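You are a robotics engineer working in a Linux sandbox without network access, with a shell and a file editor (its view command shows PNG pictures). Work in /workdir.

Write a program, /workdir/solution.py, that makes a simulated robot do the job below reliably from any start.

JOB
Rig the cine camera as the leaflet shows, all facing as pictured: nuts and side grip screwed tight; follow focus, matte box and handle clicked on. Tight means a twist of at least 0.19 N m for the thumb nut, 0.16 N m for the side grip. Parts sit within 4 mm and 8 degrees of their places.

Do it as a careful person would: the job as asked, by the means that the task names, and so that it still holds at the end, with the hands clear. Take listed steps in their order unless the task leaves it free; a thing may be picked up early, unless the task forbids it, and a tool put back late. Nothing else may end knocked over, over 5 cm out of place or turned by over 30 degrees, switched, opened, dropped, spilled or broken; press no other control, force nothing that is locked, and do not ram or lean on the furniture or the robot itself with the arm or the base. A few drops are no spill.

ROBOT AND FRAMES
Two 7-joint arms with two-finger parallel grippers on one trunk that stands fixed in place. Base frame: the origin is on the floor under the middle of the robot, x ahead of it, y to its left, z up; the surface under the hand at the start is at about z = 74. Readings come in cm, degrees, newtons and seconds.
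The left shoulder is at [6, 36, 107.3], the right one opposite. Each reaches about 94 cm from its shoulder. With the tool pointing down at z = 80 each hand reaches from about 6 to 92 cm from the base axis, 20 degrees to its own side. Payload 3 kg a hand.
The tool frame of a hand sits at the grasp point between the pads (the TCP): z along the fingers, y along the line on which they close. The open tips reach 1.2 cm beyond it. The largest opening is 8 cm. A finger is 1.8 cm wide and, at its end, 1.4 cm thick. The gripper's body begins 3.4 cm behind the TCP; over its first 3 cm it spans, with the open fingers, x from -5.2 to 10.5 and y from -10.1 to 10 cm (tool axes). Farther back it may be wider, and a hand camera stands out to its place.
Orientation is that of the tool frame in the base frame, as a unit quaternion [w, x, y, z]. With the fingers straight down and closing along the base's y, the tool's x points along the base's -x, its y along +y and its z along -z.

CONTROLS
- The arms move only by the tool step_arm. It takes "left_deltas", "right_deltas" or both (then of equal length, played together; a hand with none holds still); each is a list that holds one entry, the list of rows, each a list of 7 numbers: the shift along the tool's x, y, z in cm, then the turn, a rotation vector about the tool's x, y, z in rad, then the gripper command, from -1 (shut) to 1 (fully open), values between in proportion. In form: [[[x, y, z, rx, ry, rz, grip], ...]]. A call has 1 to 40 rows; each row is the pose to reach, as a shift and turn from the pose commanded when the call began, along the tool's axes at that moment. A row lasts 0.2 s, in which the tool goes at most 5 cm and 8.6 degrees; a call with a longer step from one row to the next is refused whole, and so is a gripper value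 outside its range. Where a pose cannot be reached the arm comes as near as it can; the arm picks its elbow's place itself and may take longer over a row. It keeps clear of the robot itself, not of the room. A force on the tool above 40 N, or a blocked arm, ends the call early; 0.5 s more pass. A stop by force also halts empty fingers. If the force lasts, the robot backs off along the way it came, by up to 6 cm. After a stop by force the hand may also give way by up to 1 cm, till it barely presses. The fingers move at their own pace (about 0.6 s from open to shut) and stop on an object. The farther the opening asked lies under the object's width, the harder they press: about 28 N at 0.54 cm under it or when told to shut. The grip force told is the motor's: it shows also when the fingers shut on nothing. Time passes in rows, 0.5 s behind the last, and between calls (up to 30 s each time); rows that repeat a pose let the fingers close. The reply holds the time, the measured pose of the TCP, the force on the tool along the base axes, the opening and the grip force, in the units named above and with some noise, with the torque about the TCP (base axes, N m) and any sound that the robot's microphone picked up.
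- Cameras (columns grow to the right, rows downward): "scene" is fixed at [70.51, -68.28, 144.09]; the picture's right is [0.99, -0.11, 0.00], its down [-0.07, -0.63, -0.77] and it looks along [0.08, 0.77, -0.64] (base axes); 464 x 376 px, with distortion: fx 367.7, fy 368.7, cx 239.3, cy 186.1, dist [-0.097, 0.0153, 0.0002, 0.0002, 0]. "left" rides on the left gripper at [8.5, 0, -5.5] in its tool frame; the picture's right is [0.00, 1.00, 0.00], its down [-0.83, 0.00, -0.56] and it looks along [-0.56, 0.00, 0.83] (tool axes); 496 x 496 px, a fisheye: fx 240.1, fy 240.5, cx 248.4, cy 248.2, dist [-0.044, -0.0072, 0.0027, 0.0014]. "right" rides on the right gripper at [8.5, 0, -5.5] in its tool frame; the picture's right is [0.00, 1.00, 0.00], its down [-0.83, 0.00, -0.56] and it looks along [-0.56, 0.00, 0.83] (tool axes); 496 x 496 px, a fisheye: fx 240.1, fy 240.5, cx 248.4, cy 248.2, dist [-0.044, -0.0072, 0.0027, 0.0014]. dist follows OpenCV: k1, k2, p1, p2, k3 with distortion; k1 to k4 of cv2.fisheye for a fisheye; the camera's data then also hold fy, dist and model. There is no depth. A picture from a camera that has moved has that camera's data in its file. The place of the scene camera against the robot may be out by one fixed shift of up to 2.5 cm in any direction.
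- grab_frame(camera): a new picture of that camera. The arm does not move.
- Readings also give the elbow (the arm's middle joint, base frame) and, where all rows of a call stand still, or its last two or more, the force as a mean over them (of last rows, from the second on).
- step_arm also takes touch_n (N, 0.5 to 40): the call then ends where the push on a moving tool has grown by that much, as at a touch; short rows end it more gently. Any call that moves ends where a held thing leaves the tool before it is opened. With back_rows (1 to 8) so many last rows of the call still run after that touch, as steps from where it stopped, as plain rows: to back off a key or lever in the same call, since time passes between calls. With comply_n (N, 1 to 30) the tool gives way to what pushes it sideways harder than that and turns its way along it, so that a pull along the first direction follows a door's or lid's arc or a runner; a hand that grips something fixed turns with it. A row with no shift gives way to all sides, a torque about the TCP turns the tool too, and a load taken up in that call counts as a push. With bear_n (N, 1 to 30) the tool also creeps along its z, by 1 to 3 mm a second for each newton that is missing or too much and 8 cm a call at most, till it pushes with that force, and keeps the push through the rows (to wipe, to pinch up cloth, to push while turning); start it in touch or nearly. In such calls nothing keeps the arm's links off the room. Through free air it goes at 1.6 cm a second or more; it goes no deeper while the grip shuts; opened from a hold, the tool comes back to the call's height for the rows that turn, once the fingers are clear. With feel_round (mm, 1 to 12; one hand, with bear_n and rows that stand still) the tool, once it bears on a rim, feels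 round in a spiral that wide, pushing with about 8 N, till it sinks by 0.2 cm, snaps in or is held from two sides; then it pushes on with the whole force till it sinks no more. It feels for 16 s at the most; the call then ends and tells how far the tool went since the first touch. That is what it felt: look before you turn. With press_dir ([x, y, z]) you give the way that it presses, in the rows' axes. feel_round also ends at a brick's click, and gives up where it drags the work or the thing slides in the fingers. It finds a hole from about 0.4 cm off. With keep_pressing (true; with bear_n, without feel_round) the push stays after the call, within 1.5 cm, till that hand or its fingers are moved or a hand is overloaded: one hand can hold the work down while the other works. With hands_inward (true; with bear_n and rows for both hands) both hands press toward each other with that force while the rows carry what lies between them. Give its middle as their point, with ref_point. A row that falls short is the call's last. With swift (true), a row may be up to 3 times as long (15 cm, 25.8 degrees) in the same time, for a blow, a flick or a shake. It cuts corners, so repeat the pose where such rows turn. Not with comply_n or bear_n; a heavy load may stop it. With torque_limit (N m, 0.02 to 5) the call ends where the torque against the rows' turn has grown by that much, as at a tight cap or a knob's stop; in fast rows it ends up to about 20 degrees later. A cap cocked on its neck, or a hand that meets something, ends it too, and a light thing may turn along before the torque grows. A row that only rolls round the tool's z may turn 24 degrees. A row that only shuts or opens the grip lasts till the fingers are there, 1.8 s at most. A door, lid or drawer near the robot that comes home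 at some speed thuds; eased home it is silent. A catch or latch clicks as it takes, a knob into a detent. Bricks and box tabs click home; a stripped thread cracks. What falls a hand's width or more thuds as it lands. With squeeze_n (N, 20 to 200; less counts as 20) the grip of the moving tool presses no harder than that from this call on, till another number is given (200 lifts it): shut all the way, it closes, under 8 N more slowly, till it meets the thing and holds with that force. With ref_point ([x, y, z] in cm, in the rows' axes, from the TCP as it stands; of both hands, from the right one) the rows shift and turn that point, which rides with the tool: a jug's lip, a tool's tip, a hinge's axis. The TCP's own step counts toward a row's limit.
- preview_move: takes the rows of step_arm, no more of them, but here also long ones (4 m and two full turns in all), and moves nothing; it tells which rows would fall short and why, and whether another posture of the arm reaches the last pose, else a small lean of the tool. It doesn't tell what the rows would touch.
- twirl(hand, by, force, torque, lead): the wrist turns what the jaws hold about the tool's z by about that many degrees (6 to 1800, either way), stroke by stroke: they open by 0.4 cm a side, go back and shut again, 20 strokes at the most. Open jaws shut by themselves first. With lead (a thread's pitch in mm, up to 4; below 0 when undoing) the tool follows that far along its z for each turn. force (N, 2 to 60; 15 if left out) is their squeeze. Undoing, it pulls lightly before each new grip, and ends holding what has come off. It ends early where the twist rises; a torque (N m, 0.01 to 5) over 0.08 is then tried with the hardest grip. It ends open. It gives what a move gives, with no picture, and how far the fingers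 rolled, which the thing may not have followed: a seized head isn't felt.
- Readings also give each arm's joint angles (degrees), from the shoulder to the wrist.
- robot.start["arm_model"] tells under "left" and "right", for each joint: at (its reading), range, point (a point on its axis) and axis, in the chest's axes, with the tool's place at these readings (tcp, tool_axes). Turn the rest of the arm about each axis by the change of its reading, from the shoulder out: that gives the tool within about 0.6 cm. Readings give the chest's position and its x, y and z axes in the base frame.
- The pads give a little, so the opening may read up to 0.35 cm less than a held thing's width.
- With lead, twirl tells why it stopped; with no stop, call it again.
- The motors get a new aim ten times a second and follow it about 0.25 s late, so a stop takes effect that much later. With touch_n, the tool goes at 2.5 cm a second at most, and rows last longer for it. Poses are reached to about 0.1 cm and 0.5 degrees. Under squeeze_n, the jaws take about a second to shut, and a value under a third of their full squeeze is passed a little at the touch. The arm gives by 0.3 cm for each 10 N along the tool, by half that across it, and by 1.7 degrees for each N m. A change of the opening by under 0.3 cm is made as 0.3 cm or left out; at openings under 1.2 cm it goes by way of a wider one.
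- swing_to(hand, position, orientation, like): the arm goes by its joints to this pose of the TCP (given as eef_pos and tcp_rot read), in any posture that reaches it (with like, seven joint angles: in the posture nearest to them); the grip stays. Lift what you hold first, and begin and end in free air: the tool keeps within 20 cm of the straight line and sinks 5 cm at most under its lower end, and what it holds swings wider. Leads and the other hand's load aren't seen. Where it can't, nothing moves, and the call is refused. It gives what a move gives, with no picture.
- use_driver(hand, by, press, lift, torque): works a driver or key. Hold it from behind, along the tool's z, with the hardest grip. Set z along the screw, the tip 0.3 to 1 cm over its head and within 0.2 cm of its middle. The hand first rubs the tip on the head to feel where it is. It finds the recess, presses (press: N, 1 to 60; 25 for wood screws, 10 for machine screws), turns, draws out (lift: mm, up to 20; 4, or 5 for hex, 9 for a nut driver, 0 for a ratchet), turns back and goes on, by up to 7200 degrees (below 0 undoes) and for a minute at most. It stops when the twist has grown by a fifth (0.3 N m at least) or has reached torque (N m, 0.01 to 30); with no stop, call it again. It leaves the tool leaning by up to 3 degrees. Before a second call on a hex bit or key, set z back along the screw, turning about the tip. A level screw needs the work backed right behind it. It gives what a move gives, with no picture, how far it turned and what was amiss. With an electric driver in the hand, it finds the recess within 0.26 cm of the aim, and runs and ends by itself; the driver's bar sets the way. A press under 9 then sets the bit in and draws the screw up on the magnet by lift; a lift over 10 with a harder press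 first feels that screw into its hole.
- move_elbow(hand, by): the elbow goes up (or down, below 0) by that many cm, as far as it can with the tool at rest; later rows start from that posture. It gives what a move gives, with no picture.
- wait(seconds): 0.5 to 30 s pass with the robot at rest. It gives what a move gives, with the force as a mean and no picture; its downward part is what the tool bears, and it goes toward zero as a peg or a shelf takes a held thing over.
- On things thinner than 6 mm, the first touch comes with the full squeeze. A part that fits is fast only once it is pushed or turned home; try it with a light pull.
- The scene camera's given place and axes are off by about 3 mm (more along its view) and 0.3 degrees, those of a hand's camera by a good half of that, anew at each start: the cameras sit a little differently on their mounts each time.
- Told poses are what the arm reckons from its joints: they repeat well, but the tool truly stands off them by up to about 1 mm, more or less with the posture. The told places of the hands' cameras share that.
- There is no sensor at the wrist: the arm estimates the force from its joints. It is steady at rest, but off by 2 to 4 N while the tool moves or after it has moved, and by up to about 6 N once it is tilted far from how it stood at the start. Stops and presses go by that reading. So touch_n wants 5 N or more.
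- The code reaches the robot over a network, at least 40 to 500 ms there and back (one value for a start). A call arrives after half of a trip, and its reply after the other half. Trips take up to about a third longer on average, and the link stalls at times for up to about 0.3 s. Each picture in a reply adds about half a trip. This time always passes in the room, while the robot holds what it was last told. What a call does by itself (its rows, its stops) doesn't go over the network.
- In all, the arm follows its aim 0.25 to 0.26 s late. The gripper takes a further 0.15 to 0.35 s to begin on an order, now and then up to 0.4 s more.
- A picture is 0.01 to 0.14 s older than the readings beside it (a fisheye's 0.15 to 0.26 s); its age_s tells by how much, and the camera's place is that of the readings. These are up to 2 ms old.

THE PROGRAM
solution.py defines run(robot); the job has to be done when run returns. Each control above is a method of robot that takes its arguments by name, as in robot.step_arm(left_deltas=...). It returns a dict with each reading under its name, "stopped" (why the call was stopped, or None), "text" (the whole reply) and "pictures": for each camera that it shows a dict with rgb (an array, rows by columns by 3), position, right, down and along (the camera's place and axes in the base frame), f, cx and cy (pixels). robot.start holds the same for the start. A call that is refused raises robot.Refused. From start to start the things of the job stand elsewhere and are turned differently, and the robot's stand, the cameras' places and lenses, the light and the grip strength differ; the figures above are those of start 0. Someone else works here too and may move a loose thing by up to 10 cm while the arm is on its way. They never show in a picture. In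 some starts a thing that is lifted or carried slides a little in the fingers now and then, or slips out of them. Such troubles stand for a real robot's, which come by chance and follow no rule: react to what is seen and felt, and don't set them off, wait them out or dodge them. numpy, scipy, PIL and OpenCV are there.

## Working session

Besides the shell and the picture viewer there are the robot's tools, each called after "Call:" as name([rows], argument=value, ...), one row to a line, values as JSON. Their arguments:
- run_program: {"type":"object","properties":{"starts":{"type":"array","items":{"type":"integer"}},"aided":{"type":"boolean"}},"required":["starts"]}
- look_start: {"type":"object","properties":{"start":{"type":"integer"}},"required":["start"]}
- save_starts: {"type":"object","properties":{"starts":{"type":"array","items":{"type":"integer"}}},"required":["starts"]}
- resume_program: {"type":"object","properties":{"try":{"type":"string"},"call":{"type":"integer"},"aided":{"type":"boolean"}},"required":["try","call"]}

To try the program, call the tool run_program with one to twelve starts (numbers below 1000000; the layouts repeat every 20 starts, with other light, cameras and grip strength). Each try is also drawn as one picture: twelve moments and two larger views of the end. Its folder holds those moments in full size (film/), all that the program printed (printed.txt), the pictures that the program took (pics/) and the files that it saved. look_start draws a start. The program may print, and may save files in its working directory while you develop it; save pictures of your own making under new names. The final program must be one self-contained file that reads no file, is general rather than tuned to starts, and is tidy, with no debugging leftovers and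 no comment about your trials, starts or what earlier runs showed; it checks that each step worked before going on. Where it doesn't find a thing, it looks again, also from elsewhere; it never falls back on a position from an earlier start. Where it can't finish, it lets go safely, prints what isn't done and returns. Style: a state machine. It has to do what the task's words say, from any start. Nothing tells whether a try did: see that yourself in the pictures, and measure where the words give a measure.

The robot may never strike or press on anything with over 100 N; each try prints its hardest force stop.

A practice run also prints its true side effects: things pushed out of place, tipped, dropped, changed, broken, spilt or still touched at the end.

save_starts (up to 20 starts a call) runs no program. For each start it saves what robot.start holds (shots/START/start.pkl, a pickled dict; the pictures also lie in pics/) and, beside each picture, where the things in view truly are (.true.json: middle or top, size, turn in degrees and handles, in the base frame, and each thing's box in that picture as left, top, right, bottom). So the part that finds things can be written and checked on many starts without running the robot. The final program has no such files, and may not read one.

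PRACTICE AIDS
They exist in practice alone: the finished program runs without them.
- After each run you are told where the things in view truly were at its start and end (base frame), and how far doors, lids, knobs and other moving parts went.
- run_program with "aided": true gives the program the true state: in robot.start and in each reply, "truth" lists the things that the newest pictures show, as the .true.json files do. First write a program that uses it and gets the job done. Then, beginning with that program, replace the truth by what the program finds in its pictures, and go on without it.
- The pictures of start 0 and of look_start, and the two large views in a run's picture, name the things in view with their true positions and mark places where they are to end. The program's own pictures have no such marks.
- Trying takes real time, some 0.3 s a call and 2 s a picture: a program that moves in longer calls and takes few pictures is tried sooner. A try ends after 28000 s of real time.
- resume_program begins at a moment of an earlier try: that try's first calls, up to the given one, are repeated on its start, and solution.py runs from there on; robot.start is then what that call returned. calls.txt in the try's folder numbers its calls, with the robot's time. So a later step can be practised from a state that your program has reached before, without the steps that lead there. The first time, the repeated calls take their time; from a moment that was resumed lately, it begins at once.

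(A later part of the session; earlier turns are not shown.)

```bash
cd /workdir; cat src/00_head.py src/10_shape.py src/20_models.py src/25_kinds.py
```

```text
"""Rig the cine camera as the leaflet shows.

Every part is a small 3-D model.  The models are fitted to the edges in the hand
cameras' pictures, on the table and in the fingers, and a state machine takes
the parts through the leaflet's steps.  Lengths are cm; a pose is a 4x4 matrix.
"""
import copy
import itertools
import re

import cv2
import numpy as np
from scipy.ndimage import binary_fill_holes, distance_transform_edt
from scipy.spatial import ConvexHull
from scipy.spatial.transform import Rotation


# ---------------------------------------------------------------- geometry

def unit(v):
    v = np.asarray(v, float)
    return v / (np.linalg.norm(v, axis=-1, keepdims=True) + 1e-12)


def turn(axis, degrees):
    return Rotation.from_euler(axis, degrees, degrees=True).as_matrix()


def pose(at=(0, 0, 0), rot=None):
    m = np.eye(4)
    m[:3, 3] = at
    if rot is not None:
        m[:3, :3] = rot
    return m


def inverse(m):
    return pose(-m[:3, :3].T @ m[:3, 3], m[:3, :3].T)


def apply(m, points):
    return np.asarray(points, float) @ m[:3, :3].T + m[:3, 3]


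def shifted(m, by):
    return pose(m[:3, 3] + by, m[:3, :3])


def nudged(m, twist):
    """The pose shifted by twist[:3] and turned about its origin by twist[3:]."""
    return pose(m[:3, 3] + twist[:3], Rotation.from_rotvec(twist[3:]).as_matrix() @ m[:3, :3])


def twist_between(a, b):
    """The twist that nudges pose a into pose b."""
    return np.r_[b[:3, 3] - a[:3, 3], Rotation.from_matrix(b[:3, :3] @ a[:3, :3].T).as_rotvec()]


def gap_between(a, b):
    """Distance (cm) and angle (degrees) between two poses."""
    twist = twist_between(a, b)
    return np.linalg.norm(twist[:3]), np.degrees(np.linalg.norm(twist[3:]))


def heading(m):
    return np.degrees(np.arctan2(m[1, 0], m[0, 0]))


def tilt(m):
    return np.degrees(np.arccos(np.clip(m[2, 2], -1, 1)))


def lean(tool):
    """Degrees between a hand's fingers and straight down."""
    return 180 - tilt(tool)


def backed(tool, by):
    return tool @ pose((0, 0, -by))


def wrap(degrees):
    return (degrees + 180) % 360 - 180


TABLE = 74.0
UP = np.array([0.0, 0.0, 1.0])
DOWN = np.diag([-1.0, 1.0, -1.0])


# ---------------------------------------------------------------- shapes

class Solid:
    """A convex body, lofted through rings of corners."""

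    def __init__(self, rings, paint):
        rings = np.asarray(rings, float)
        levels, sides = rings.shape[:2]
        self.rings, self.paint = rings, paint
        self.corners = rings.reshape(-1, 3)
        self.centre = (self.corners.min(0) + self.corners.max(0)) / 2
        self.radius = np.linalg.norm(self.corners - self.centre, axis=1).max()
        ahead = np.roll(rings, -1, axis=1)
        walls = np.cross(ahead[1:] - rings[:-1], rings[1:] - ahead[:-1]).reshape(-1, 3)
        caps = np.cross(rings, ahead).sum(1)[[0, -1]]
        normals = unit(np.vstack([walls, caps]))
        anchors = np.vstack([rings[:-1].reshape(-1, 3), rings[0, 0], rings[-1, 0]])
        outward = np.sign(((anchors - self.corners.mean(0)) * normals).sum(1))
        self.normals = normals * outward[:, None]
        self.offsets = (self.normals * anchors).sum(1)
        edges = []
        for level, side in itertools.product(range(levels), range(sides)):
            here = level * sides + side
            below = here - sides if level else len(walls)
            above = here if level < levels - 1 else len(walls) + 1
            edges.append((here, level * sides + (side + 1) % sides, below, above))
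            if level < levels - 1:
                edges.append((here, here + sides, here, level * sides + (side - 1) % sides))
        self.edges = np.array(edges)

    def moved(self, by):
        return Solid(apply(by, self.rings), self.paint)

    def hit(self, origin, rays):
        """Distance along each ray to the body (inf for a miss), and the face met."""
        slope = rays @ self.normals.T
        slope[np.abs(slope) < 1e-9] = 1e-9
        reach = (self.offsets - self.normals @ origin) / slope
        entry = np.where(slope < 0, reach, -np.inf)
        face = entry.argmax(1)
        near = entry[np.arange(len(rays)), face]
        far = np.where(slope > 0, reach, np.inf).min(1)
        return np.where((near < far) & (near > 0), near, np.inf), face


class Shape:
    """A union of solids, with points spread along its edges."""

    def __init__(self, solids, spacing=0.25):
        self.solids = solids
        self.corners = np.vstack([s.corners for s in solids])
        self.low, self.high = self.corners.min(0), self.corners.max(0)
        self.centre = (self.low + self.high) / 2
        self.radius = np.linalg.norm(self.corners - self.centre, axis=1).max()
        ends, faces, owner, first = [], [], [], 0
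        for k, solid in enumerate(solids):
            ends.append(solid.edges[:, :2] + first)
            faces.append(solid.normals[solid.edges[:, 2:]])
            owner += [k] * len(solid.edges)
            first += len(solid.corners)
        ends = np.vstack(ends)
        span = self.corners[ends[:, 1]] - self.corners[ends[:, 0]]
        counts = np.maximum(1, np.round(np.linalg.norm(span, axis=1) / spacing)).astype(int)
        edge = np.repeat(np.arange(len(ends)), counts)
        self.ends = ends[edge]
        self.share = np.concatenate([(np.arange(n) + 0.5) / n for n in counts])[:, None]
        self.points = self.corners[self.ends[:, 0]] + self.share * span[edge]
        self.tangents = unit(span[edge])
        self.faces = np.vstack(faces)[edge]
        self.sharp = (self.faces[:, 0] * self.faces[:, 1]).sum(1) < 0.8
        self.owner = np.array(owner)[edge]
        wire = np.vstack([self.corners, self.points, [solid.corners.mean(0) for solid in solids]])
        self.wire = wire[np.unique(np.round(wire / 0.4), axis=0, return_index=True)[1]]
        self.normals = np.vstack([s.normals for s in solids])
        self.offsets = np.concatenate([s.offsets for s in solids])
        self.firsts = np.cumsum([0] + [len(s.offsets) for s in solids[:-1]])

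    def about(self, point):
        """The same shape with its origin at the point."""
        return Shape([solid.moved(pose(-point)) for solid in self.solids], 0.15)

    def distance(self, points, most):
        """How near the points come to the shape (below 0: inside), up to `most`."""
        points = points[((points > self.low - most) & (points < self.high + most)).all(1)]
        if not len(points):
            return most
        return min(most, np.maximum.reduceat(points @ self.normals.T - self.offsets, self.firsts, axis=1).min())


def box(x0, x1, y0, y1, z0, z1, paint):
    return Solid([[(x0, y0, z), (x1, y0, z), (x1, y1, z), (x0, y1, z)] for z in (z0, z1)], paint)


def lathe(axis, u, v, profile, paint, sides=20):
    """A body of revolution; u and v place its axis, profile lists (height, radius)."""
    angle = (np.arange(sides) + 0.5) * 2 * np.pi / sides
    grow = 2 / (1 + np.cos(np.pi / sides))
    order = {"x": [2, 0, 1], "y": [0, 2, 1], "z": [0, 1, 2]}[axis]
    rings = [np.c_[u + grow * r * np.cos(angle), v + grow * r * np.sin(angle), np.full(sides, h)]
             for h, r in profile]
    return Solid(np.array(rings)[..., order], paint)


def rod(axis, u, v, h0, h1, radius, paint, sides=20):
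    return lathe(axis, u, v, [(h0, radius), (h1, radius)], paint, sides)


def prism(axis, outline, h0, h1, paint):
    order = {"x": [2, 0, 1], "y": [0, 2, 1], "z": [0, 1, 2]}[axis]
    return Solid(np.array([[(*p, h) for p in outline] for h in (h0, h1)])[..., order], paint)


def cast(bodies, origin, rays):
    """Trace rays through (shape, pose) pairs: depth, body, solid, normal and paint met."""
    depth = np.full(len(rays), np.inf)
    body, part, paint = (np.full(len(rays), -1) for _ in range(3))
    normal = np.zeros_like(rays)

    def passing(centre, radius, start, directions):
        to = centre - start
        return directions @ to > np.sqrt(to @ to - radius ** 2) if to @ to > radius ** 2 \
            else np.ones(len(directions), bool)

    for b, (shape, place) in enumerate(bodies):
        near = np.flatnonzero(passing(apply(place, shape.centre), shape.radius, origin, rays))
        if not len(near):
            continue
        start, local = apply(inverse(place), origin), rays[near] @ place[:3, :3]
        for k, solid in enumerate(shape.solids):
            some = np.flatnonzero(passing(solid.centre, solid.radius, start, local))
            if not len(some):
                continue
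            reach, face = solid.hit(start, local[some])
            closer = reach < depth[near[some]]
            at = near[some[closer]]
            depth[at], body[at], part[at], paint[at] = reach[closer], b, k, solid.paint
            normal[at] = solid.normals[face[closer]] @ place[:3, :3].T
    return depth, body, part, normal, paint


def clearance(movers, others, most=2.0):
    """The least gap between two lists of (shape, pose), up to `most`."""
    if not others:
        return most
    centres = np.array([apply(place, shape.centre) for shape, place in others])
    radii = np.array([shape.radius for shape, _ in others])
    for shape, place in movers:
        gaps = np.linalg.norm(centres - apply(place, shape.centre), axis=1) - radii - shape.radius
        for k in np.flatnonzero(gaps < max(most, 0)):
            other, where = others[k]
            relative = inverse(where) @ place
            reach = max(most, 0.01)
            most = min(most, other.distance(apply(relative, shape.wire), reach),
                       shape.distance(apply(inverse(relative), other.wire), reach))
    return most


def lowest(bodies):
    return min(apply(place, shape.corners)[:, 2].min() for shape, place in bodies)


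# ---------------------------------------------------------------- the parts
# All parts share the rig's axes: the lens looks along -x, the side grip is at -y.

BLACK, SLATE, GREY, WHITE, STEEL, RED, BLUE, ORANGE, TEAL, HOLE, WOOD, GLASS, SCREEN, FINGER, GROUND = range(15)
BOTH = (-1, 1)
SKIN = 1 / 100


def rod_base():
    solids = [box(-10.5, 13.38, -4.97, 4.97, 0.25, 0.98, SLATE),
              box(9.37, 12.5, -9.08, -4.97, 0.25, 0.98, SLATE),
              rod("z", 10.96, -7.5, 0.98, 2.2, 0.3, STEEL, 12),
              box(-2.1, 7.01, -5.38, 5.38, 0.98, 3.97, BLACK),
              box(8.25, 12.98, -3.96, 3.96, 0.98, 3.97, BLACK)]
    for s in BOTH:
        solids += [rod("x", s * 3.0, 2.58, -13.02, -2.1, 0.73, STEEL, 16),
                   rod("x", s * 3.0, 2.58, 7.01, 13.4, 0.73, STEEL, 16),
                   box(-10, 13, s * 3.5, s * 4.5, 0, 0.25, BLACK),
                   rod("z", 4.83, s * 4.2, 3.97, 13.05, 0.29, STEEL, 12),
                   box(-1.63, 6.53, s * 2.85, s * 3.2, 3.97, 4.4, BLACK),
                   box(8.63, 12.6, s * 2.8, s * 3.14, 3.97, 5.37, BLUE)]
        solids += [rod("x", s * 3.0, 2.58, x - 0.15, x + 0.15, 1.0, RED, 16) for x in (-10.99, -8.55, -5.97, -3.52)]
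    solids += [box(-1.95, -1.63, -3.2, 3.2, 3.97, 4.4, BLACK), box(6.53, 6.85, -3.2, 3.2, 3.97, 4.4, BLACK),
               box(8.27, 8.63, -3.14, 3.14, 3.97, 5.37, BLUE), box(12.6, 12.96, -3.14, 3.14, 3.97, 5.37, BLUE)]
    return solids


def follow_focus():
    return [box(-0.88, 0.88, -4.62, 4.58, 1.55, 2.35, BLACK),
            box(-0.88, 0.88, 3.8, 4.58, 0, 1.55, BLACK),
            box(-0.88, 0.88, -2.2, 2.2, 0, 1.55, BLACK),
            box(-0.88, 0.88, -4.62, -3.8, 0, 1.55, BLACK),
            box(-1.35, 1.35, -5.97, -4.62, 0, 4.52, BLACK),
            rod("y", 0, 2.61, -6.41, -5.97, 2.09, WHITE),
            rod("y", 0, 2.61, -7.7, -6.41, 1.57, BLACK),
            rod("y", 0, 2.61, -7.75, -7.7, 0.8, RED),
            rod("x", -3.55, 4.2, -0.41, 0.41, 1.05, BLUE),
            box(-0.46, 0.46, -4.62, -3.6, 2.35, 4.37, BLACK)]


def cine_camera():
    return [box(-4.0, 4.0, -2.73, 2.73, 0, 6.98, WHITE),
            rod("x", 0, 3.73, -8.35, -4.0, 2.39, BLACK), rod("x", 0, 3.73, -8.73, -8.35, 2.4, RED),
            rod("x", 0, 3.73, -9.35, -8.73, 2.39, BLACK), rod("y", -2.0, 2.45, -2.81, -2.73, 0.44, RED, 12)]


def matte_box():
    solids = [box(-0.91, 2.65, -4.39, 4.39, 2.3, 2.63, BLACK),
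              prism("z", [(-0.91, -4.39), (-2.5, -5.47), (-2.5, 5.47), (-0.91, 4.39)], 2.3, 2.63, BLACK),
              box(-2.5, -0.91, -5.18, 5.18, 10.36, 10.6, BLACK),
              box(-2.33, -1.89, -4.45, 4.45, 10.6, 10.64, WHITE),
              box(0.01, 1.75, -2.2, 2.2, 0, 2.3, BLACK)]
    for s in BOTH:
        solids += [box(-0.91, 2.65, s * 3.84, s * 4.39, 2.63, 10.6, BLACK),
                   prism("z", [(-0.91, s * 4.39), (-2.5, s * 5.47), (-2.52, s * 5.3), (-0.91, s * 4.03)],
                         2.63, 10.36, BLACK),
                   box(0.01, 1.75, s * 3.83, s * 4.59, 0, 2.3, BLACK)]
        solids += [box(x0, x1, s * 3.26, s * 3.84, 2.63, 10.6, BLACK)
                   for x0, x1 in ((-0.91, -0.32), (0.29, 1.47), (2.09, 2.65))]
    return solids


def filter_frame(paint):
    return [box(-0.3, 0.3, -3.79, 3.79, 0, 0.95, paint), box(-0.3, 0.3, -3.79, 3.79, 7.02, 7.97, paint),
            box(-0.3, 0.3, -3.79, -2.97, 0.95, 7.02, paint), box(-0.3, 0.3, 2.97, 3.79, 0.95, 7.02, paint),
            box(-0.3, 0.3, -1.27, 1.27, 7.97, 10.39, paint), box(-1 / 10, 1 / 10, -2.97, 2.97, 0.95, 7.02, GLASS)]


def battery():
    return [box(-1.88, 1.88, -2.68, 2.68, 0, 5.05, BLACK), box(-1.88, 1.88, -2.68, 2.68, 5.05, 7.15, BLUE)]


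def top_plate():
    solids = [box(-3.49, 3.49, -5.29, 5.29, 0, 0.77, SLATE),
              box(1.6, 2.6, -0.5, 0.5, 0.77, 1.7, STEEL), box(-2.7, -1.71, 3.5, 4.5, 0.77, 1.7, STEEL)]
    return solids + [rod("z", 2.1, s * 4.2, 0.77, 0.77 + SKIN, 0.36, HOLE, 12) for s in BOTH]


def cage_post():
    return [rod("z", 0, 0, 0, 7.19, 0.78, RED), rod("z", 0, 0, 7.19, 7.19 + SKIN, 0.38, HOLE, 12)]


def thumb_nut():
    return [rod("z", 0, 0, 0, 0.41, 0.7, STEEL), rod("z", 0, 0, 0.41, 1.45, 1.25, WHITE),
            rod("z", 0, 0, 1.45, 1.45 + SKIN, 0.33, HOLE, 12)]


def side_grip():
    return [rod("z", 0, 0, 0, 1.47, 1.28, STEEL),
            lathe("z", 0, 0, [(1.47, 1.29), (2.9, 1.52), (7.0, 1.53), (8.55, 1.33), (8.8, 1.07)], WOOD)]


def microphone():
    return [box(-1.09, 1.09, -1.09, 1.09, 0, 1.99, BLACK), rod("x", 0, 2.8, -0.88, 2.9, 0.95, GREY),
            lathe("x", 0, 2.8, [(-3.65, 0.85), (-3.33, 1.14), (-0.88, 1.14)], BLACK)]


def top_handle():
    return [box(-1.09, 1.09, -1.09, 1.09, 0, 3.28, BLACK), box(-1.66, 1.52, -1.03, 1.03, 3.28, 4.98, BLACK),
            box(-6.87, -1.66, -1.08, 1.08, 3.28, 4.98, WOOD), box(-7.39, -6.87, -1.03, 1.03, 3.28, 4.98, BLACK),
            box(-0.5, 0.5, -0.5, 0.5, 4.98, 5.92, STEEL)]


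def field_monitor():
    return [box(-1.1, 1.1, -1.1, 1.1, 0, 1.66, BLACK), box(-0.78, 0.78, -4.36, 4.36, 1.66, 7.15, BLACK),
            box(0.78, 0.78 + SKIN, -3.88, 3.88, 3.19, 6.66, SCREEN)]


def finger(side):
    """One finger, with its gripping face at y = 0."""
    def bent(outline, half, paint):
        return prism("x", [(side * y, z) for y, z in outline], -half, half, paint)

    return [bent([(0.03, 1.19), (0.89, 1.19), (0.89, -0.49), (0.03, -0.49)], 0.93, BLACK),
            bent([(0.89, 1.19), (1.39, 1.19), (1.39, -0.49), (0.89, -0.49)], 0.95, FINGER),
            bent([(0.89, -0.49), (1.39, -0.49), (2.64, -2.55), (1.86, -2.55)], 1.02, FINGER),
            bent([(1.0, -2.55), (2.64, -2.55), (2.64, -3.4), (1.0, -3.4)], 1.02, FINGER)]


def palm():
    """The gripper's body, wrist and camera in the tool frame."""
    def ring(half_x, half_y, z):
        return [(-half_x, -half_y, z), (half_x, -half_y, z), (half_x, half_y, z), (-half_x, half_y, z)]

    return [Solid([ring(1.8, 9.9, -3.4), ring(2.1, 10.2, -4.5), ring(3.0, 10.2, -11.2)], FINGER),
            box(-5.3, -3.0, -1.8, 1.8, -8.4, -4.4, FINGER),
            prism("y", [(8.9, -5.0), (10.7, -6.5), (9.4, -8.6), (3.0, -10.4), (3.0, -9.0)], -1.4, 1.4, FINGER),
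            rod("z", 0, 0, -30, -11.2, 4.7, FINGER, 8),
            prism("z", [(4, 0), (8.5, 4.5), (4.5, 9.3), (0, 4)], -16, -11.3, FINGER)]


TRAY_FLOOR = Shape([box(-14.0, 14.0, -12.0, 12.0, 0, 0.4, GREY)], 2.0)
TRAY_RIM = Shape([solid for s in BOTH for solid in (box(s * 13.65, s * 14.0, -12.0, 12.0, 0, 1.1, STEEL),
                                                    box(-13.65, 13.65, s * 11.65, s * 12.0, 0, 1.1, STEEL))], 0.4)
PALM = Shape(palm(), 0.4)
FINGERS = [Shape(finger(side), 0.15) for side in BOTH]


def gripper(tool, opening):
    """The hand as (shape, pose) pairs."""
    return [(PALM, tool)] + [(shape, tool @ pose((0, side * opening / 2, 0))) for side, shape in zip(BOTH, FINGERS)]




class Pinch:
    """Where the fingers close on a part: along `axis`, on `width` cm round `centre`.

    An inside pinch enters a hollow with the fingers closer together and then spreads them.
    One that doesn't `mount` only serves to move the part about on the table.
    """

    def __init__(self, axis, centre, width, inside=False, mounts=True, price=0):
        self.axis, self.centre, self.width = np.eye(3)["xyz".index(axis)], np.array(centre, float), width
        self.inside, self.mounts, self.price = inside, mounts, price
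        self.openings = [width - 0.9] if inside else [min(8.0, width + more) for more in (2.0, 1.2, 0.55)]

    def tools(self):
        """The hand's poses all round the closing line, in the part's frame."""
        ahead = np.array([1.0, 0, 0]) if self.axis[2] else -UP
        for side, angle in itertools.product(BOTH, range(-180, 180, 15)):
            z = Rotation.from_rotvec(self.axis * np.radians(angle)).apply(ahead)
            yield pose(self.centre, np.c_[np.cross(side * self.axis, z), side * self.axis, z])


class Kind:
    """A sort of part.  `fold` counts the turns about its z that leave it the same (0: any).

    `perch` is the height of the rails on which it may lie; `upright` tells if it stands by itself.
    """

    def __init__(self, solids, pinches, fold=1, perch=0.0, upright=True):
        self.shape, self.pinches = Shape(solids), pinches
        self.fold, self.perch, self.upright = fold, perch, upright
        self.mass = np.average([solid.corners.mean(0) for solid in solids], 0,
                               [ConvexHull(solid.corners).volume for solid in solids])
        self.rests = [self.tidied(rest) for rest in self.find_rests()]
        self.grips = [(pinch, twin @ tool) for pinch in pinches for tool in pinch.tools()
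                      for twin in self.twins()[:1 if fold else 6]]
        self.patterns = {}

    def laid(self, down):
        """The pose in which the part touches a level top with the given side down."""
        rot = Rotation.align_vectors([-UP], [down])[0].as_matrix()
        span = self.shape.corners @ rot.T
        return pose(-np.r_[(span.min(0) + span.max(0))[:2] / 2, span[:, 2].min()], rot)

    def find_rests(self):
        """The poses in which the part lies steadily on a level top, the upright one first."""
        hull = ConvexHull(self.shape.corners)
        depths = -hull.equations @ np.r_[self.mass, 1]
        downs = [-UP]
        for k in np.argsort(depths):
            down = hull.equations[k, :3]
            steady = depths[k] <= depths[hull.equations[:, :3] @ down > 0.97].min() + 1e-6
            inside = (hull.equations @ np.r_[self.mass + (depths[k] - 1e-3) * down, 1] < 0).all()
            if steady and inside and not any(self.alike(down, other, 23) for other in downs):
                downs.append(down)
        return [self.laid(down) for down in downs]

    def tumbles(self):
        """The rests, and poses all round in which the part might lean on other things."""
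        downs = [-rest[2, :3] for rest in self.rests]
        for down in unit(np.random.default_rng(0).normal(size=(600, 3))):
            if not any(self.alike(down, other, 17) for other in downs):
                downs.append(down)
        return [self.laid(down) for down in downs]

    def alike(self, one, other, degrees):
        """Whether two directions in the part's frame are the same to it, within that angle."""
        if not self.fold:
            return abs(np.arccos(np.clip(one[2], -1, 1)) - np.arccos(np.clip(other[2], -1, 1))) < np.radians(degrees)
        return max(one @ other, one * (-1, -1, 1) @ other if self.fold == 2 else 0) > np.cos(np.radians(degrees))

    def twins(self):
        """The turns that leave the part the same."""
        return [pose(rot=turn("z", angle)) for angle in range(0, 360, 360 // (self.fold or 12))]

    def stands(self, rest):
        """Whether the part can be set down in that rest without toppling."""
        place = self.rests[rest]
        corners = apply(place, self.shape.corners) - apply(place, self.mass)
        rocked = [turn("z", bearing) @ turn("x", 8) @ UP for bearing in range(0, 360, 30)]
        return self.upright if rest == 0 else (corners @ np.transpose(rocked)).min(0).max() < corners[:, 2].min()

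    def tidied(self, place):
        """The pose with a round part's y laid level, and a part that nearly stands stood straight."""
        if tilt(place) < 3 and not self.perch:
            rot = turn("z", heading(place) if self.fold else 0)
            return pose(apply(place, self.shape.centre) - rot @ self.shape.centre, rot)
        return place if self.fold else place @ pose(rot=turn("z", np.degrees(np.arctan2(place[2, 1], place[2, 0]))))


def aside(axis, centre, width):
    return Pinch(axis, centre, width, mounts=False)


BASE = Kind(rod_base(), [Pinch("x", (2.45, 0, 5.25), 5.25, inside=True), aside("y", (10.6, 0, 5.4), 6.28)]
            + [aside("y", (-9.77, side * 3, 2.7), 1.46) for side in BOTH])
del BASE.rests[1:]
FOCUS = Kind(follow_focus(), [Pinch("x", (0, 0, 2.0), 1.76), aside("y", (0, -5.13, 3.9), 5.2), aside("y", (0, -5.13, 3.4), 5.2),
                              aside("z", (0, 0, 1.2), 2.35), aside("z", (0, -5.6, 2.35), 4.7), aside("z", (0, -7.45, 2.6), 3.14)])
GRIP = Kind(side_grip(), [Pinch("y", (0, 0, 7.3), 3.0), aside("y", (0, 0, 6.5), 3.05)], fold=0)
POST = Kind(cage_post(), [Pinch("y", (0, 0, 6.3), 1.56)], fold=0)
CAMERA = Kind(cine_camera(), [Pinch("y", (-1.5, 0, 5.8), 5.5), Pinch("y", (-1.5, 0, 6.7), 5.5, price=8), aside("y", (-3, 0, 3.5), 5.5), aside("y", (2.8, 0, 3.5), 5.5),
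                              aside("y", (-1.5, 0, 1.2), 5.5), aside("z", (-3, 1.5, 3.5), 6.98), aside("z", (-3, -1.5, 3.5), 6.98)])
MATTE = Kind(matte_box(), [Pinch("y", (0.88, 0, 10.3), 3.9, inside=True), Pinch("y", (1.1, 0, 10.6), 3.9, inside=True, price=8)])
TEAL_FILTER, ORANGE_FILTER = (Kind(filter_frame(paint), [Pinch("y", (0, 0, 9.6), 2.55)], fold=2, upright=False)
                              for paint in (TEAL, ORANGE))
PLATE = Kind(top_plate(), [Pinch("x", (0, 0, 1.25), 6.98), Pinch("x", (2.1, 0, 2.08), 1.0, price=8)] + [aside("x", (0, side * 4, 0.4), 6.98) for side in BOTH], perch=0.9)
NUT = Kind(thumb_nut(), [Pinch("y", (0, 0, 1.85), 2.5), aside("y", (0, 0, 0.9), 2.5)], fold=0)
MIC = Kind(microphone(), [Pinch("y", (0.15, 0, 2.8), 2.18), aside("x", (-0.37, 0, 2.8), 6.55), aside("z", (0.15, 0, 1.9), 3.75)])
BATTERY = Kind(battery(), [Pinch("y", (0, 0, 6.0), 5.36), Pinch("x", (0, 0, 6.0), 3.76),
                           aside("y", (0, 0, 1.2), 5.36), aside("x", (0, 0, 1.2), 3.76)], fold=2)
HANDLE = Kind(top_handle(), [Pinch("y", (0, 0, 4.0), 2.1), aside("x", (0, 0, 1.9), 2.18), aside("z", (-3, 0, 4.13), 1.7)],
              upright=False)
MONITOR = Kind(field_monitor(), [Pinch("x", (0, 0, 6.0), 1.56), aside("y", (0, 0, 0.9), 2.2), aside("z", (0, 3, 4.4), 5.49),
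                                 aside("z", (0, -3, 4.4), 5.49)])
```

```bash
cd /workdir; cat src/30_view.py src/35_fit.py
```

```text
# ---------------------------------------------------------------- pictures

# Each paint against the bare table, in log units: lightness of top and side faces,
# the spread of lightness, red minus green, blue minus green.
TONES = np.array([[-0.95, -1.25, 0.30, -0.03, 0.07], [-0.58, -0.76, 0.22, -0.04, 0.07],
                  [-0.22, -0.35, 0.18, -0.05, 0.09], [0.15, -0.20, 0.22, -0.05, 0.06],
                  [-0.02, -0.30, 0.35, -0.03, 0.06], [-0.72, -1.15, 0.35, 1.00, -0.07],
                  [-0.45, -0.75, 0.30, -0.36, 0.55], [-0.45, -0.85, 0.30, 0.55, -0.57],
                  [-0.37, -0.85, 0.30, -0.85, 0.02], [-0.90, -0.90, 0.80, 0.00, 0.05],
                  [-0.60, -0.84, 0.20, 0.24, -0.15], [-0.85, -0.85, 0.50, 0.00, 0.00],
                  [-0.70, -0.70, 0.60, 0.00, 0.00], [0.10, 0.10, 0.25, -0.06, 0.10]])


def mismatch(tones, paint, upward=0.5):
    """How unlike a paint the given tones are, in standard deviations squared."""
    top, side, spread, red, blue = np.moveaxis(TONES[np.minimum(paint, FINGER)], -1, 0)
    hue = np.stack([red, blue], -1)
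    vivid = np.linalg.norm(hue, axis=-1)
    off = tones[..., 1:] - hue
    paler = (off * unit(hue)).sum(-1)
    error = ((tones[..., 0] - side - upward * (top - side)) / spread) ** 2 \
        + (paler / (0.03 + 0.25 * vivid)) ** 2 + ((off ** 2).sum(-1) - paler ** 2) / (0.05 + 0.08 * vivid) ** 2
    return np.where(np.isin(paint, (HOLE, GLASS, SCREEN, GROUND)), 1.0, error)


class View:
    """One picture with its camera.  `place` has the columns right, down, along."""

    def __init__(self, picture):
        self.place = pose(picture["position"], Rotation.from_matrix(
            np.array([picture["right"], picture["down"], picture["along"]], float).T).as_matrix())
        self.focal = np.array([picture["f"], picture.get("fy", picture["f"])])
        self.middle = np.array([picture["cx"], picture["cy"]]) - 0.5
        self.dist = np.asarray(picture["dist"], float)
        self.rgb = np.asarray(picture["rgb"], np.float32)
        self.white = np.full(3, 170, np.float32)
        self.bodies = []

    def moved(self, by):
        """The same picture, with its camera and all that it hides carried by a pose."""
        view = copy.copy(self)
        view.place = by @ self.place
        view.bodies = [(shape, by @ place) for shape, place in self.bodies]
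        return view

    def bend(self, angle):
        a2, k = angle * angle, self.dist
        return 1 + a2 * (k[0] + a2 * (k[1] + a2 * (k[2] + a2 * k[3])))

    def project(self, points):
        c = (points - self.place[:3, 3]) @ self.place[:3, :3]
        off = np.hypot(c[..., 0], c[..., 1]) + 1e-9
        angle = np.arctan2(off, c[..., 2])
        return c[..., :2] * (angle * self.bend(np.minimum(angle, 1.3)) / off)[..., None] * self.focal + self.middle

    def rays(self, pixels):
        flat = (pixels - self.middle) / self.focal
        off = np.hypot(flat[..., 0], flat[..., 1]) + 1e-9
        angle = off
        for _ in range(6):
            angle = off / self.bend(np.minimum(angle, 1.3))
        c = np.concatenate([flat * (np.sin(angle) / off)[..., None], np.cos(angle)[..., None]], -1)
        return c @ self.place[:3, :3].T

    def shows(self, pixels, margin=0):
        return np.linalg.norm(pixels - self.middle, axis=-1) < 238 - margin

    def sees(self, point):
        """Whether the point lies in the picture, and not behind a hand."""
        eye = self.place[:3, 3]
        return self.shows(self.project(point), 12) and cast(self.bodies, eye, unit([point - eye]))[1][0] < 0

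    def balance(self, others, ground=None):
        """Take the table's colour as white: what its bare part shows or, with no map yet, the commonest light one."""
        eye = self.place[:3, 3]
        pixels = np.indices((80, 66)).reshape(2, -1).T * 6.0 + 10
        pixels = pixels[self.shows(pixels, 20) & (self.rays(pixels)[:, 2] < -0.35)]
        pixels = pixels[cast(self.bodies + others, eye, self.rays(pixels))[1] < 0]
        if len(pixels) < 50:
            return
        rays = self.rays(pixels)
        logs = np.log(self.sample(cv2.blur(self.rgb, (3, 3)), pixels[None])[0] + 8)
        table = logs.mean(1) >= np.percentile(logs.mean(1), 65)
        if ground:
            bare = ground.room[ground.grid.index(eye + rays * (TABLE - eye[2]) / rays[:, 2:])] > 1
            table = bare if bare.sum() > 50 else table
        self.white = np.float32(np.exp(np.median(logs[table], 0)) - 8)

    def sample(self, image, pixels):
        grid = pixels.reshape(-1, pixels.shape[-2], 2).astype(np.float32)
        out = cv2.remap(image, grid[..., 0], grid[..., 1], cv2.INTER_LINEAR, borderMode=cv2.BORDER_REPLICATE)
        return out.reshape(pixels.shape[:-1] + image.shape[2:])

    def tones(self, rgb):
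        logs = np.log(rgb / self.white + 0.08)
        return np.stack([logs.mean(-1), logs[..., 0] - logs[..., 1], logs[..., 2] - logs[..., 1]], -1)


class Outline:
    """The edge points of a body that a view shows, and the paint on either side of each."""

    def __init__(self, view, shape, place, others, most=400):
        eye = view.place[:3, 3]
        sight = shape.points - apply(inverse(place), eye)
        facing = np.einsum("nkj,nj->nk", shape.faces, sight) < 0
        rim = facing[:, 0] != facing[:, 1]
        across = np.linalg.norm(np.cross(unit(sight), shape.tangents), axis=1)
        index = np.flatnonzero((rim | (shape.sharp & facing[:, 0])) & (across > 0.2))
        index = index[view.shows(view.project(apply(place, shape.points[index])), 4)]
        if len(index) > 3 * most:
            index = index[np.linspace(0, len(index) - 1, 3 * most).astype(int)]
        points = apply(place, shape.points[index])
        pixels = view.project(points)
        along = unit(view.project(points + 0.01 * shape.tangents[index] @ place[:3, :3].T) - pixels)
        normals = along[:, ::-1] * [1, -1]
        rays = view.rays(np.concatenate([pixels, pixels - 1.3 * normals, pixels + 1.3 * normals]))
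        depth, body, part, normal, paint = (
            a.reshape(3, len(index), *a.shape[1:]) for a in cast([(shape, place)] + others, eye, rays))
        own = (body == 0) & (part == shape.owner[index])
        distance = np.linalg.norm(points - eye, axis=1)
        depth = np.minimum(depth, 1e3)
        bent = (normal[1] * normal[2]).sum(1) < 0.8
        stepped = (np.abs(depth[1] - depth[2]) > 0.6) & ((body[1] != body[2]) | (part[1] != part[2]))
        keep = (depth[0] > distance - 0.06) & (own[1] | own[2]) & ((paint[1] != paint[2]) | bent | stepped) \
            & ~((body[1:] > 0) & (depth[1:] < distance - 0.3)).any(0)
        keep = np.flatnonzero(keep)
        if len(keep) > most:
            keep = keep[np.linspace(0, len(keep) - 1, most).astype(int)]
        self.index, self.points = index[keep], shape.points[index[keep]]
        self.pixels, self.normals = pixels[keep], normals[keep]
        self.paints = np.where(paint[1:, keep] < 0, GROUND, paint[1:, keep]).T


# ---------------------------------------------------------------- fitting a model to pictures

SURE, CLEAR, LIKELY, FAINT = 0.57, 0.42, 0.3, 0.22


class Edges:
    """How much each outline point looks like its edge, at offsets along its normal in the picture."""
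    STEP = 0.5

    def __init__(self, shape, place, views, others, reach):
        self.offsets = np.arange(-reach, reach + 0.01, self.STEP)
        wider = np.arange(-reach - 2.5, reach + 2.51, self.STEP)
        rows = [np.zeros((0, len(self.offsets)))] * 2 + [np.zeros((0, 6)), np.zeros(0, bool), np.zeros(0, int)]
        for view in views:
            outline = Outline(view, shape, place, others + view.bodies)
            if len(outline.index) < 5:
                continue
            along = outline.normals[:, None, ::-1] * [-1, 1]
            pixels = outline.pixels[:, None] + wider[:, None] * outline.normals[:, None]
            profile = sum(view.sample(view.rgb, pixels + k * along) for k in (-1.5, -0.5, 0.5, 1.5)) / 4
            root = np.sqrt(profile / view.white + 0.03)
            rise = root[:, 7:-3] + root[:, 6:-4] - root[:, 4:-6] - root[:, 3:-7]
            tones = view.tones(profile)
            unlike = mismatch(tones[:, :-8, :], outline.paints[:, :1])[:, 1:-1] \
                + mismatch(tones[:, 8:], outline.paints[:, 1:])[:, 1:-1]
            points = apply(place, outline.points)
            slope = np.stack([((view.project(points + 1e-3 * axis) - outline.pixels) * outline.normals).sum(1)
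                              for axis in np.eye(3)], 1) * 1e3
            found = [np.linalg.norm(rise, axis=2), 1 / (1 + (unlike / 14) ** 2),
                     np.c_[slope, np.cross(points - place[:3, 3], slope)],
                     outline.paints[:, 0] != outline.paints[:, 1], shape.owner[outline.index]]
            rows = [np.concatenate(pair) for pair in zip(rows, found)]
        self.strength, self.likeness, self.jacobian, self.contrast, self.owner = rows
        s = self.strength
        crest = np.zeros_like(s, bool)
        crest[:, 1:-1] = (s[:, 1:-1] >= s[:, :-2]) & (s[:, 1:-1] > s[:, 2:])
        self.peaks = crest * np.clip((s - 0.03) / 0.13, 0, 1) * (0.2 + 0.8 * self.likeness)
        before, after = np.roll(s, 1, 1), np.roll(s, -1, 1)
        self.exact = self.offsets + self.STEP * np.clip(
            0.5 * (before - after) / np.minimum(before - 2 * s + after, -1e-9), -1, 1)

    def __len__(self):
        return len(self.strength)

    def telling(self):
        """How much each point says: most on small solids, where paints meet and in rare directions."""
        shifts = unit(self.jacobian[:, :3])
        rarity = (shifts @ np.linalg.inv(shifts.T @ shifts + 0.02 * len(self) * np.eye(3)) * shifts).sum(1)
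        return (0.3 + self.contrast) * rarity / np.sqrt(np.bincount(self.owner)[self.owner] + 20)

    def comb(self, spread, tries=1200):
        """The twist that brings most points onto edges, by a shrinking random search."""
        random = np.random.default_rng(0)
        some = np.linspace(0, len(self) - 1, min(len(self), 400)).astype(int)
        peaks, best = self.peaks[some], np.zeros((1, 6))
        for share in (1.0, 0.45, 0.2, 0.08):
            blur = (0.6 + share * self.offsets[-1] / 8) / self.STEP
            gain = peaks.copy()
            for k in range(1, int(2.5 * blur) + 1):
                fade = np.exp(-0.5 * (k / blur) ** 2)
                gain[:, k:] = np.maximum(gain[:, k:], fade * peaks[:, :-k])
                gain[:, :-k] = np.maximum(gain[:, :-k], fade * peaks[:, k:])
            gain[:, [0, -1]] = 0
            twists = best[np.arange(tries) % len(best)] + share * random.normal(size=(tries, 6)) * spread
            twists[:len(best)] = best
            at = np.round((self.jacobian[some] @ twists.T - self.offsets[0]) / self.STEP).astype(int)
            score = np.take_along_axis(gain, np.clip(at, 0, len(self.offsets) - 1), 1).mean(0)
            best = twists[np.argsort(0.002 * ((twists / spread) ** 2).sum(1) - score)[:16]]
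        return best[0]

    def nearest(self, twist, blur):
        """For each point the offset of the edge that it would follow, and how far that is trusted."""
        miss = self.exact - (self.jacobian @ twist)[:, None]
        weight = self.peaks / (1 + (miss / blur) ** 2) ** 2
        rows, pick = np.arange(len(self)), weight.argmax(1)
        return self.exact[rows, pick], weight[rows, pick]


class Fit:
    """A shape's pose, fitted to the edges in some views.

    `spread` holds the standard deviations of the first guess along and about the axes of the
    views' frame (cm, degrees).  `score` is the share of the outline that lies on fitting edges.
    """

    def __init__(self, shape, guess, views, spread, others=()):
        spread = np.r_[spread[:3], np.radians(spread[3:])]
        self.shape, self.place, self.error = shape, guess, spread
        self.score, self.merit, self.count = 0.0, 0.0, 0
        nearest = min(np.linalg.norm(view.place[:3, 3] - apply(guess, shape.centre)) for view in views)
        doubt = 240 / nearest * (spread[:3].max() + 0.5 * shape.radius * spread[3:].max())
        for share in (1.0, 0.4, 0, 0) if doubt > 3 else (1.0, 0):
            edges = Edges(shape, self.place, views, list(others), min(36, round(3 + 2 * share * doubt)))
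            if len(edges) < 15:
                return
            twist = edges.comb(share * spread) if share else np.zeros(6)
            sofar = twist_between(guess, self.place)
            for blur in (1.5, 1.2, 1.0, 0.8):
                offset, weight = edges.nearest(twist, blur)
                trust = edges.jacobian.T * weight * 0.5
                information = trust @ edges.jacobian + np.diag(spread ** -2)
                twist = np.linalg.solve(information, trust @ offset - sofar / spread ** 2)
            self.place = nudged(self.place, twist)
        weight = edges.nearest(twist, 1.5)[1]
        self.count = len(edges)
        self.score = np.average(weight, weights=edges.telling())
        self.error = np.sqrt(np.diag(np.linalg.inv(information)))

    def judge(self, views, others):
        """Set `merit`: the score, lessened where the faces have other colours."""
        self.agreement = agreement(self.shape, self.place, views, others)
        self.merit = self.score * self.agreement
        return self


def agreement(shape, place, views, others):
    """How well the pictures show the body's paints where its faces would be, from 0 to 1."""
    likeness, area = np.zeros(WOOD + 1), np.zeros(WOOD + 1)
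    for view in views:
        corners = view.project(apply(place, shape.corners))
        low, high = np.maximum(corners.min(0), 0), np.minimum(corners.max(0), 496)
        pixels = Grid(low, high, max(1.0, np.sqrt(abs(np.prod(high - low)) / 1500))).cells.reshape(-1, 2)
        pixels = pixels[view.shows(pixels, 2)]
        _, body, _, normal, paint = cast([(shape, place)] + list(others) + view.bodies,
                                         view.place[:3, 3], view.rays(pixels))
        own = (body == 0) & (paint <= WOOD) & (paint != HOLE)
        if own.any():
            tones = view.tones(view.sample(view.rgb, pixels[own][None])[0])
            np.add.at(likeness, paint[own], 1 / (1 + (mismatch(tones, paint[own], normal[own, 2].clip(0, 1)) / 7) ** 2))
            np.add.at(area, paint[own], 1)
    seen = area >= 4
    return np.exp(np.average(np.log(likeness[seen] / area[seen] + 0.03), weights=area[seen] ** 0.3)) if seen.any() else 0.0
```

```bash
cd /workdir; cat src/40_find.py
```

```text
# ---------------------------------------------------------------- finding things on the table

class Grid:
    """Square cells over a level rectangle."""

    def __init__(self, low, high, size):
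        self.low, self.size = np.array(low, float), size
        self.cells = np.stack(np.meshgrid(*(np.arange(a, b, size) for a, b in zip(low, high)), indexing="ij"), -1)
        self.shape = self.cells.shape[:2]

    def points(self, z):
        return np.dstack([self.cells, np.full(self.shape, z)])

    def index(self, points):
        at = np.round((points[..., :2] - self.low) / self.size).astype(int)
        return tuple(np.moveaxis(np.clip(at, 0, np.array(self.shape) - 1), -1, 0))

    def footprint(self, bodies, margin=0.0):
        covered = np.zeros(self.shape, np.uint8)
        for shape, place in bodies:
            for solid in shape.solids:
                at = np.round((apply(place, solid.corners)[:, 1::-1] - self.low[::-1]) / self.size).astype(np.int32)
                cv2.fillConvexPoly(covered, cv2.convexHull(at), 1)
        return distance_transform_edt(covered == 0) * self.size <= margin if bodies else covered > 0


def disc(radius):
    return cv2.getStructuringElement(cv2.MORPH_ELLIPSE, (2 * radius + 1,) * 2)


def opened(mask, radius):
    return cv2.morphologyEx(mask.astype(np.uint8), cv2.MORPH_OPEN, disc(radius)) > 0


def closed(mask, radius):
    return ~opened(~mask, radius)


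def largest(mask):
    _, labels, stats, _ = cv2.connectedComponentsWithStats(mask.astype(np.uint8))
    areas = stats[:, cv2.CC_STAT_AREA]
    return mask & (areas[labels] >= areas[1:].max(initial=0))


class Ground:
    """A map of the table: its two trays of parts, where it is bare, and how high the leaflet may stand."""

    def __init__(self, views, bodies):
        self.grid = grid = Grid((20, -80), (115, 80), 0.7)
        light, red, blue, rough = self.mosaic(views, bodies)
        covered = grid.footprint(bodies, 2.5)
        self.rims = [(TRAY_RIM, place) for place in self.find_trays(views, bodies, rough, covered | (np.abs(light + 0.35) < 0.22))]
        floors = [(TRAY_FLOOR, place) for _, place in self.rims]
        self.in_tray, near_tray = grid.footprint(floors), grid.footprint(floors, 0.8)
        pale = (np.abs(light) < 0.35) & (np.abs(red) < 0.15) & (np.abs(blue) < 0.15)
        plain = (pale & (rough < 0.02)) | covered
        joined = largest(opened(plain | grid.footprint(floors, 3), 3))
        bare = closed(opened(joined & plain & ~near_tray, 3), 2) & ~near_tray
        self.top = binary_fill_holes(closed(opened(pale, 2) | self.in_tray, 14))
        paper = (cv2.blur(rough, (5, 5)) > 0.015) & (cv2.blur(light, (7, 7)) > -0.25) & (red < 0.1)
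        paper = closed(largest(opened(paper & ~bare & ~near_tray, 4)), 12)
        self.tall = np.clip(1.7 * (distance_transform_edt(paper) * grid.size - 1), 0, 27)
        self.inland = (distance_transform_edt(self.top) * grid.size > 2.5) & (self.tall < 5)
        self.room = distance_transform_edt(bare & ~paper) * grid.size

    def mosaic(self, views, bodies):
        """Each cell's tones and roughness, over the views that show it."""
        cells = self.grid.points(TABLE + 0.4)
        total, weight = np.zeros(self.grid.shape + (4,)), np.zeros(self.grid.shape + (1,))
        for view in views:
            rays, pixels = unit(cells - view.place[:3, 3]), view.project(cells)
            hidden = cast(view.bodies + bodies, view.place[:3, 3], rays.reshape(-1, 3))[1].reshape(self.grid.shape) >= 0
            worth = rays[..., 2] ** 4 * view.shows(pixels, 10) * (cv2.dilate(hidden.astype(np.uint8), disc(1)) == 0)
            tones = view.tones(cv2.GaussianBlur(view.rgb, (0, 0), 1.3))
            rough = cv2.blur(np.hypot(*np.gradient(tones[..., 0])), (3, 3))
            total += worth[..., None] * view.sample(np.dstack([tones, rough]), pixels)
            weight += worth[..., None]
        return np.moveaxis(np.where(weight > 0, total / (weight + 1e-9), (-1, 0, 0, 0)), -1, 0)

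    def find_trays(self, views, bodies, rough, grey):
        """The places of the two trays: a rough line round a grey floor."""
        stencil = Grid((-21, -21), (21.1, 21.1), self.grid.size)
        yaws, votes = np.arange(-90, 90, 2), []
        for yaw in yaws:
            out = (np.abs(stencil.cells @ turn("z", yaw)[:2, :2]) - TRAY_FLOOR.high[:2] + 0.2).max(-1)
            line = cv2.filter2D(np.minimum(rough, 0.05), -1, np.exp(-(out / 0.6) ** 2) - 0.25 * np.exp(-(out / 2.0) ** 2))
            votes.append(line * cv2.filter2D(1.0 * grey, -1, (out < 0) / (out < 0).sum(), borderType=cv2.BORDER_CONSTANT) ** 2)
        votes = np.array(votes)
        for _ in range(2):
            k, i, j = np.unravel_index(votes.argmax(), votes.shape)
            guess = pose((*self.grid.cells[i, j], TABLE), turn("z", yaws[k]))
            votes[:, np.linalg.norm(self.grid.cells - guess[:2, 3], axis=-1) < 35] = 0
            yield Fit(TRAY_RIM, guess, views, np.array([0.3, 0.3, 0.01, 0.01, 0.01, 1]), bodies).place

    def headroom(self, bodies):
        """How far the bodies stay above the leaflet."""
        points = np.vstack([apply(place, shape.wire) for shape, place in bodies])
        tall = self.tall[self.grid.index(points)]
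        return np.min((points[:, 2] - TABLE - tall)[tall > 0], initial=np.inf)

    def level(self, point):
        """The height of what lies under a point: the table, or a tray's floor."""
        return TABLE + 0.4 * self.in_tray[self.grid.index(point)]

    def margin(self, points):
        """How far the points lie inside the bare part of the table."""
        return self.room[self.grid.index(points)].min(-1)


def nearest_views(views, point):
    return sorted((view for view in views if view.sees(point)), key=lambda view: np.linalg.norm(view.place[:3, 3] - point))[:4]


def pattern(kind, place):
    """What a part at that place shows from above, as points with their paint or their edge's bearing."""
    key, shape = place.tobytes(), kind.shape
    if key not in kind.patterns:
        random = np.random.default_rng(0)
        inner = apply(place, np.vstack([random.dirichlet(np.full(len(s.corners), 0.2), 6 + int(12 * s.radius)) @ s.corners
                                        for s in shape.solids]))
        eyes = [turn("z", bearing) @ (16, 0, 35) for bearing in range(0, 360, 45)]
        seen = np.array([cast([(shape, place)], eye, unit(inner - eye))[4] for eye in eyes])
        steady = {paint: random.permutation(inner[(seen == paint).sum(0) >= 7]) for paint in range(WOOD + 1)}
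        spots = {paint: points[:int(2 * np.sqrt(len(points)))] for paint, points in steady.items() if len(points) > 3}
        above = View({"position": (0, 0, 200), "right": (1, 0, 0), "down": (0, -1, 0), "along": (0, 0, -1),
                      "f": 2400, "cx": 0, "cy": 0, "dist": np.zeros(4), "rgb": 0})
        outline = Outline(above, shape, place, [], 50)
        bearings = np.degrees(np.arctan2(-outline.normals[:, 1], outline.normals[:, 0]))
        kind.patterns[key] = spots, np.c_[apply(place, outline.points), bearings]
    return kind.patterns[key]


class Search:
    """Looks for parts that rest on the table, by letting paints and edges vote."""
    CELL, PAD, TRIES = 0.5, 32, 10

    def __init__(self, views, ground, bodies, low=(30, -68), high=(98, 68)):
        self.views, self.grid, self.layers, self.pictures = views, Grid(low, high, self.CELL), {}, []
        self.on_table = ground.inland[ground.grid.index(self.grid.cells)]
        for view in views:
            soft = cv2.GaussianBlur(view.rgb, (0, 0), 1.2)[::2, ::2]
            pixels = 2.0 * np.indices(soft.shape[:2])[::-1].transpose(1, 2, 0)
            rays = view.rays(pixels[::2, ::2])
            depth = cast(view.bodies + bodies, view.place[:3, 3], rays.reshape(-1, 3))[0].reshape(rays.shape[:2])
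            depth = cv2.resize(cv2.erode(np.minimum(depth, 200), np.ones((3, 3))), soft.shape[1::-1])
            tones = view.tones(soft)
            likeness = [np.float32(1 / (1 + (mismatch(tones, paint, 0.7) / 5) ** 2)) for paint in range(WOOD + 1)]
            light = view.tones(cv2.blur(view.rgb, (3, 3)))[..., 0]
            specks = cv2.erode(light, disc(5) - np.pad(disc(4), 1)) - light
            likeness[HOLE] = np.float32(np.clip(cv2.dilate(specks, disc(4))[::2, ::2] / 0.5, 0, 1))
            self.pictures.append((np.float32(depth * view.shows(pixels, 4)), np.sqrt(soft / view.white + 0.03), likeness))

    def layer(self, level):
        """For one height: each paint's likeness, then the edges at four bearings, over all views."""
        if level not in self.layers:
            cells = self.grid.points(TABLE + 0.2 + level * self.CELL)
            total, weight = np.zeros((WOOD + 5,) + self.grid.shape, np.float32), 1e-7
            for view, (depth, root, likeness) in zip(self.views, self.pictures):
                pixels, sight = view.project(cells) / 2, cells - view.place[:3, 3]
                far = np.linalg.norm(sight, axis=-1)
                worth = (view.sample(depth, pixels) > far - 2) * (20 * sight[..., 2] / far ** 2) ** 2
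                flat = view.sample(root, pixels)
                dx, dy = cv2.Sobel(flat, -1, 0, 1) / 4, cv2.Sobel(flat, -1, 1, 0) / 4
                slopes = [np.linalg.norm(d, axis=-1) for d in (dx, (dx + dy) * 0.71, dy, (dy - dx) * 0.71)]
                edges = [np.clip((slopes[k] - 0.5 * slopes[k - 2] - 0.02) / 0.16, 0, 1) for k in range(4)]
                total += worth * np.array([view.sample(image, pixels) for image in likeness] + edges)
                weight = weight + worth
            self.layers[level] = np.pad(np.float32(total / weight), [(0, 0)] + [(self.PAD, self.PAD)] * 2)
        return self.layers[level]

    def steps(self, points):
        return np.round(points / self.CELL).astype(int) + (self.PAD, self.PAD, 0)

    def levels(self, points):
        """For each cell, the level on which a body with these points comes to rest."""
        return np.zeros(self.grid.shape, int)

    def tally(self, points, channels, levels):
        """For each cell, the mean of what the points meet when they are laid round it."""
        total = np.zeros(self.grid.shape, np.float32)
        for (i, j, level), channel in zip(self.steps(points), channels):
            total += self.layer(level)[channel, i:i + total.shape[0], j:j + total.shape[1]]
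        return total / len(points)

    def guesses(self, kind, rest, weights):
        """The best-voted poses of a part that lies in the given way, each with its vote."""
        spots, edges = pattern(kind, rest)
        wire = apply(rest, kind.shape.wire[::1 + len(kind.shape.wire) // 60])
        round_part = not kind.fold and abs(rest[2, 2]) > 0.98
        yaws = [0] if round_part else np.arange(0, 360, np.clip(45 / np.abs(edges[:, :2]).max(), 4, 12))
        best = np.zeros((3,) + self.grid.shape)
        for yaw in yaws:
            spin = turn("z", yaw).T
            levels, bearings = self.levels(wire @ spin), np.round((edges[:, 3] + yaw) / 45).astype(int) % 4
            votes = weights * self.tally(edges[:, :3] @ spin, WOOD + 1 + bearings, levels)
            for paint, points in spots.items():
                votes *= (0.05 + self.tally(points @ spin, [paint] * len(points), levels)) ** (1.5 / len(spots))
            better = votes > best[0]
            best[0, better], best[1, better], best[2, better] = votes[better], yaw, levels[better]
        for _ in range(6):
            cell = np.unravel_index(best[0].argmax(), self.grid.shape)
            at, (vote, yaw, level) = self.grid.cells[cell], best[:, cell[0], cell[1]]
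            yield vote, pose((*at, TABLE + 0.2 + level * self.CELL), turn("z", yaw)) @ rest
            best[0, np.linalg.norm(self.grid.cells - at, axis=-1) < 0.4 * kind.shape.radius + 0.5] = 0

    def weights(self, others):
        return np.where(self.on_table & ~self.grid.footprint(others), 1, 0.3)

    def fits(self, kind, rests, others):
        """Fits from the best guesses for a part that lies in one of these ways."""
        weights = self.weights(others)
        guesses = sorted((guess for rest in rests for guess in self.guesses(kind, rest, weights)), key=lambda guess: -guess[0])
        fits = [fit for vote, guess in guesses[:self.TRIES] if vote > 0.5 * guesses[0][0] for fit in self.tried(kind, guess, others)]
        for fit in fits:
            apart = clearance([(kind.shape, fit.place)], others, 0) > -0.3
            fit.merit *= 1 if apart and self.on_table[self.grid.index(apply(fit.place, kind.shape.centre))] else 0.4
        return fits

    def tried(self, kind, guess, others):
        """Fits from a guess and from its half turn."""
        shape = kind.shape
        views = nearest_views(self.views, apply(guess, shape.centre))
        if len(views) < 2:
            return []
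        rock = 7 if kind.perch or tilt(guess) > 5 or guess[2, 3] > TABLE + 1 else 2
        spread = np.array([0.4, 0.4, 0.3, rock, rock, 5])
        fits = [Fit(shape, guess, views, spread, others).judge(views, others)]
        flipped = fits[0].place @ pose(shape.centre, turn("z", 180)) @ pose(-shape.centre)
        if kind.fold == 1 and fits[0].score > 0.25 and flipped[2, :3] @ guess[2, :3] > 0.8:
            fits.append(Fit(shape, flipped, views, spread, others).judge(views, others))
        return fits


class Rummage(Search):
    """Looks round one spot for a part that has fallen, and may lie anyhow on whatever is there."""
    TRIES = 30

    def __init__(self, views, ground, bodies, spot):
        super().__init__(views, ground, bodies, spot[:2] - 16, spot[:2] + 16)
        self.volume = np.array([self.layer(level) for level in range(72)])
        eye = np.r_[spot[:2], 1e4]
        rays = unit(self.grid.points(TABLE) - eye)
        depth = cast(bodies + ground.rims, eye, rays.reshape(-1, 3))[0].reshape(self.grid.shape)
        self.relief = np.pad(np.maximum(eye[2] + depth * rays[..., 2] - TABLE - 0.2, 0), self.PAD)
        self.cells = np.tensordot((self.relief.shape[1], 1), np.indices(self.grid.shape), 1)

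    def levels(self, points):
        i, j, _ = self.steps(points).T
        under = self.relief.take(self.cells + (i * self.relief.shape[1] + j)[:, None, None]) - points[:, 2, None, None]
        return np.clip(np.round(under.max(0) / self.CELL), 0, 42).astype(int)

    def tally(self, points, channels, levels):
        i, j, level = self.steps(points).T
        offsets = np.ravel_multi_index((level, channels, i, j), self.volume.shape)
        return self.volume.take(self.cells + levels * self.volume[0].size + offsets[:, None, None]).mean(0)

    def weights(self, others):
        return np.where(self.on_table, 1, 0.3)
```

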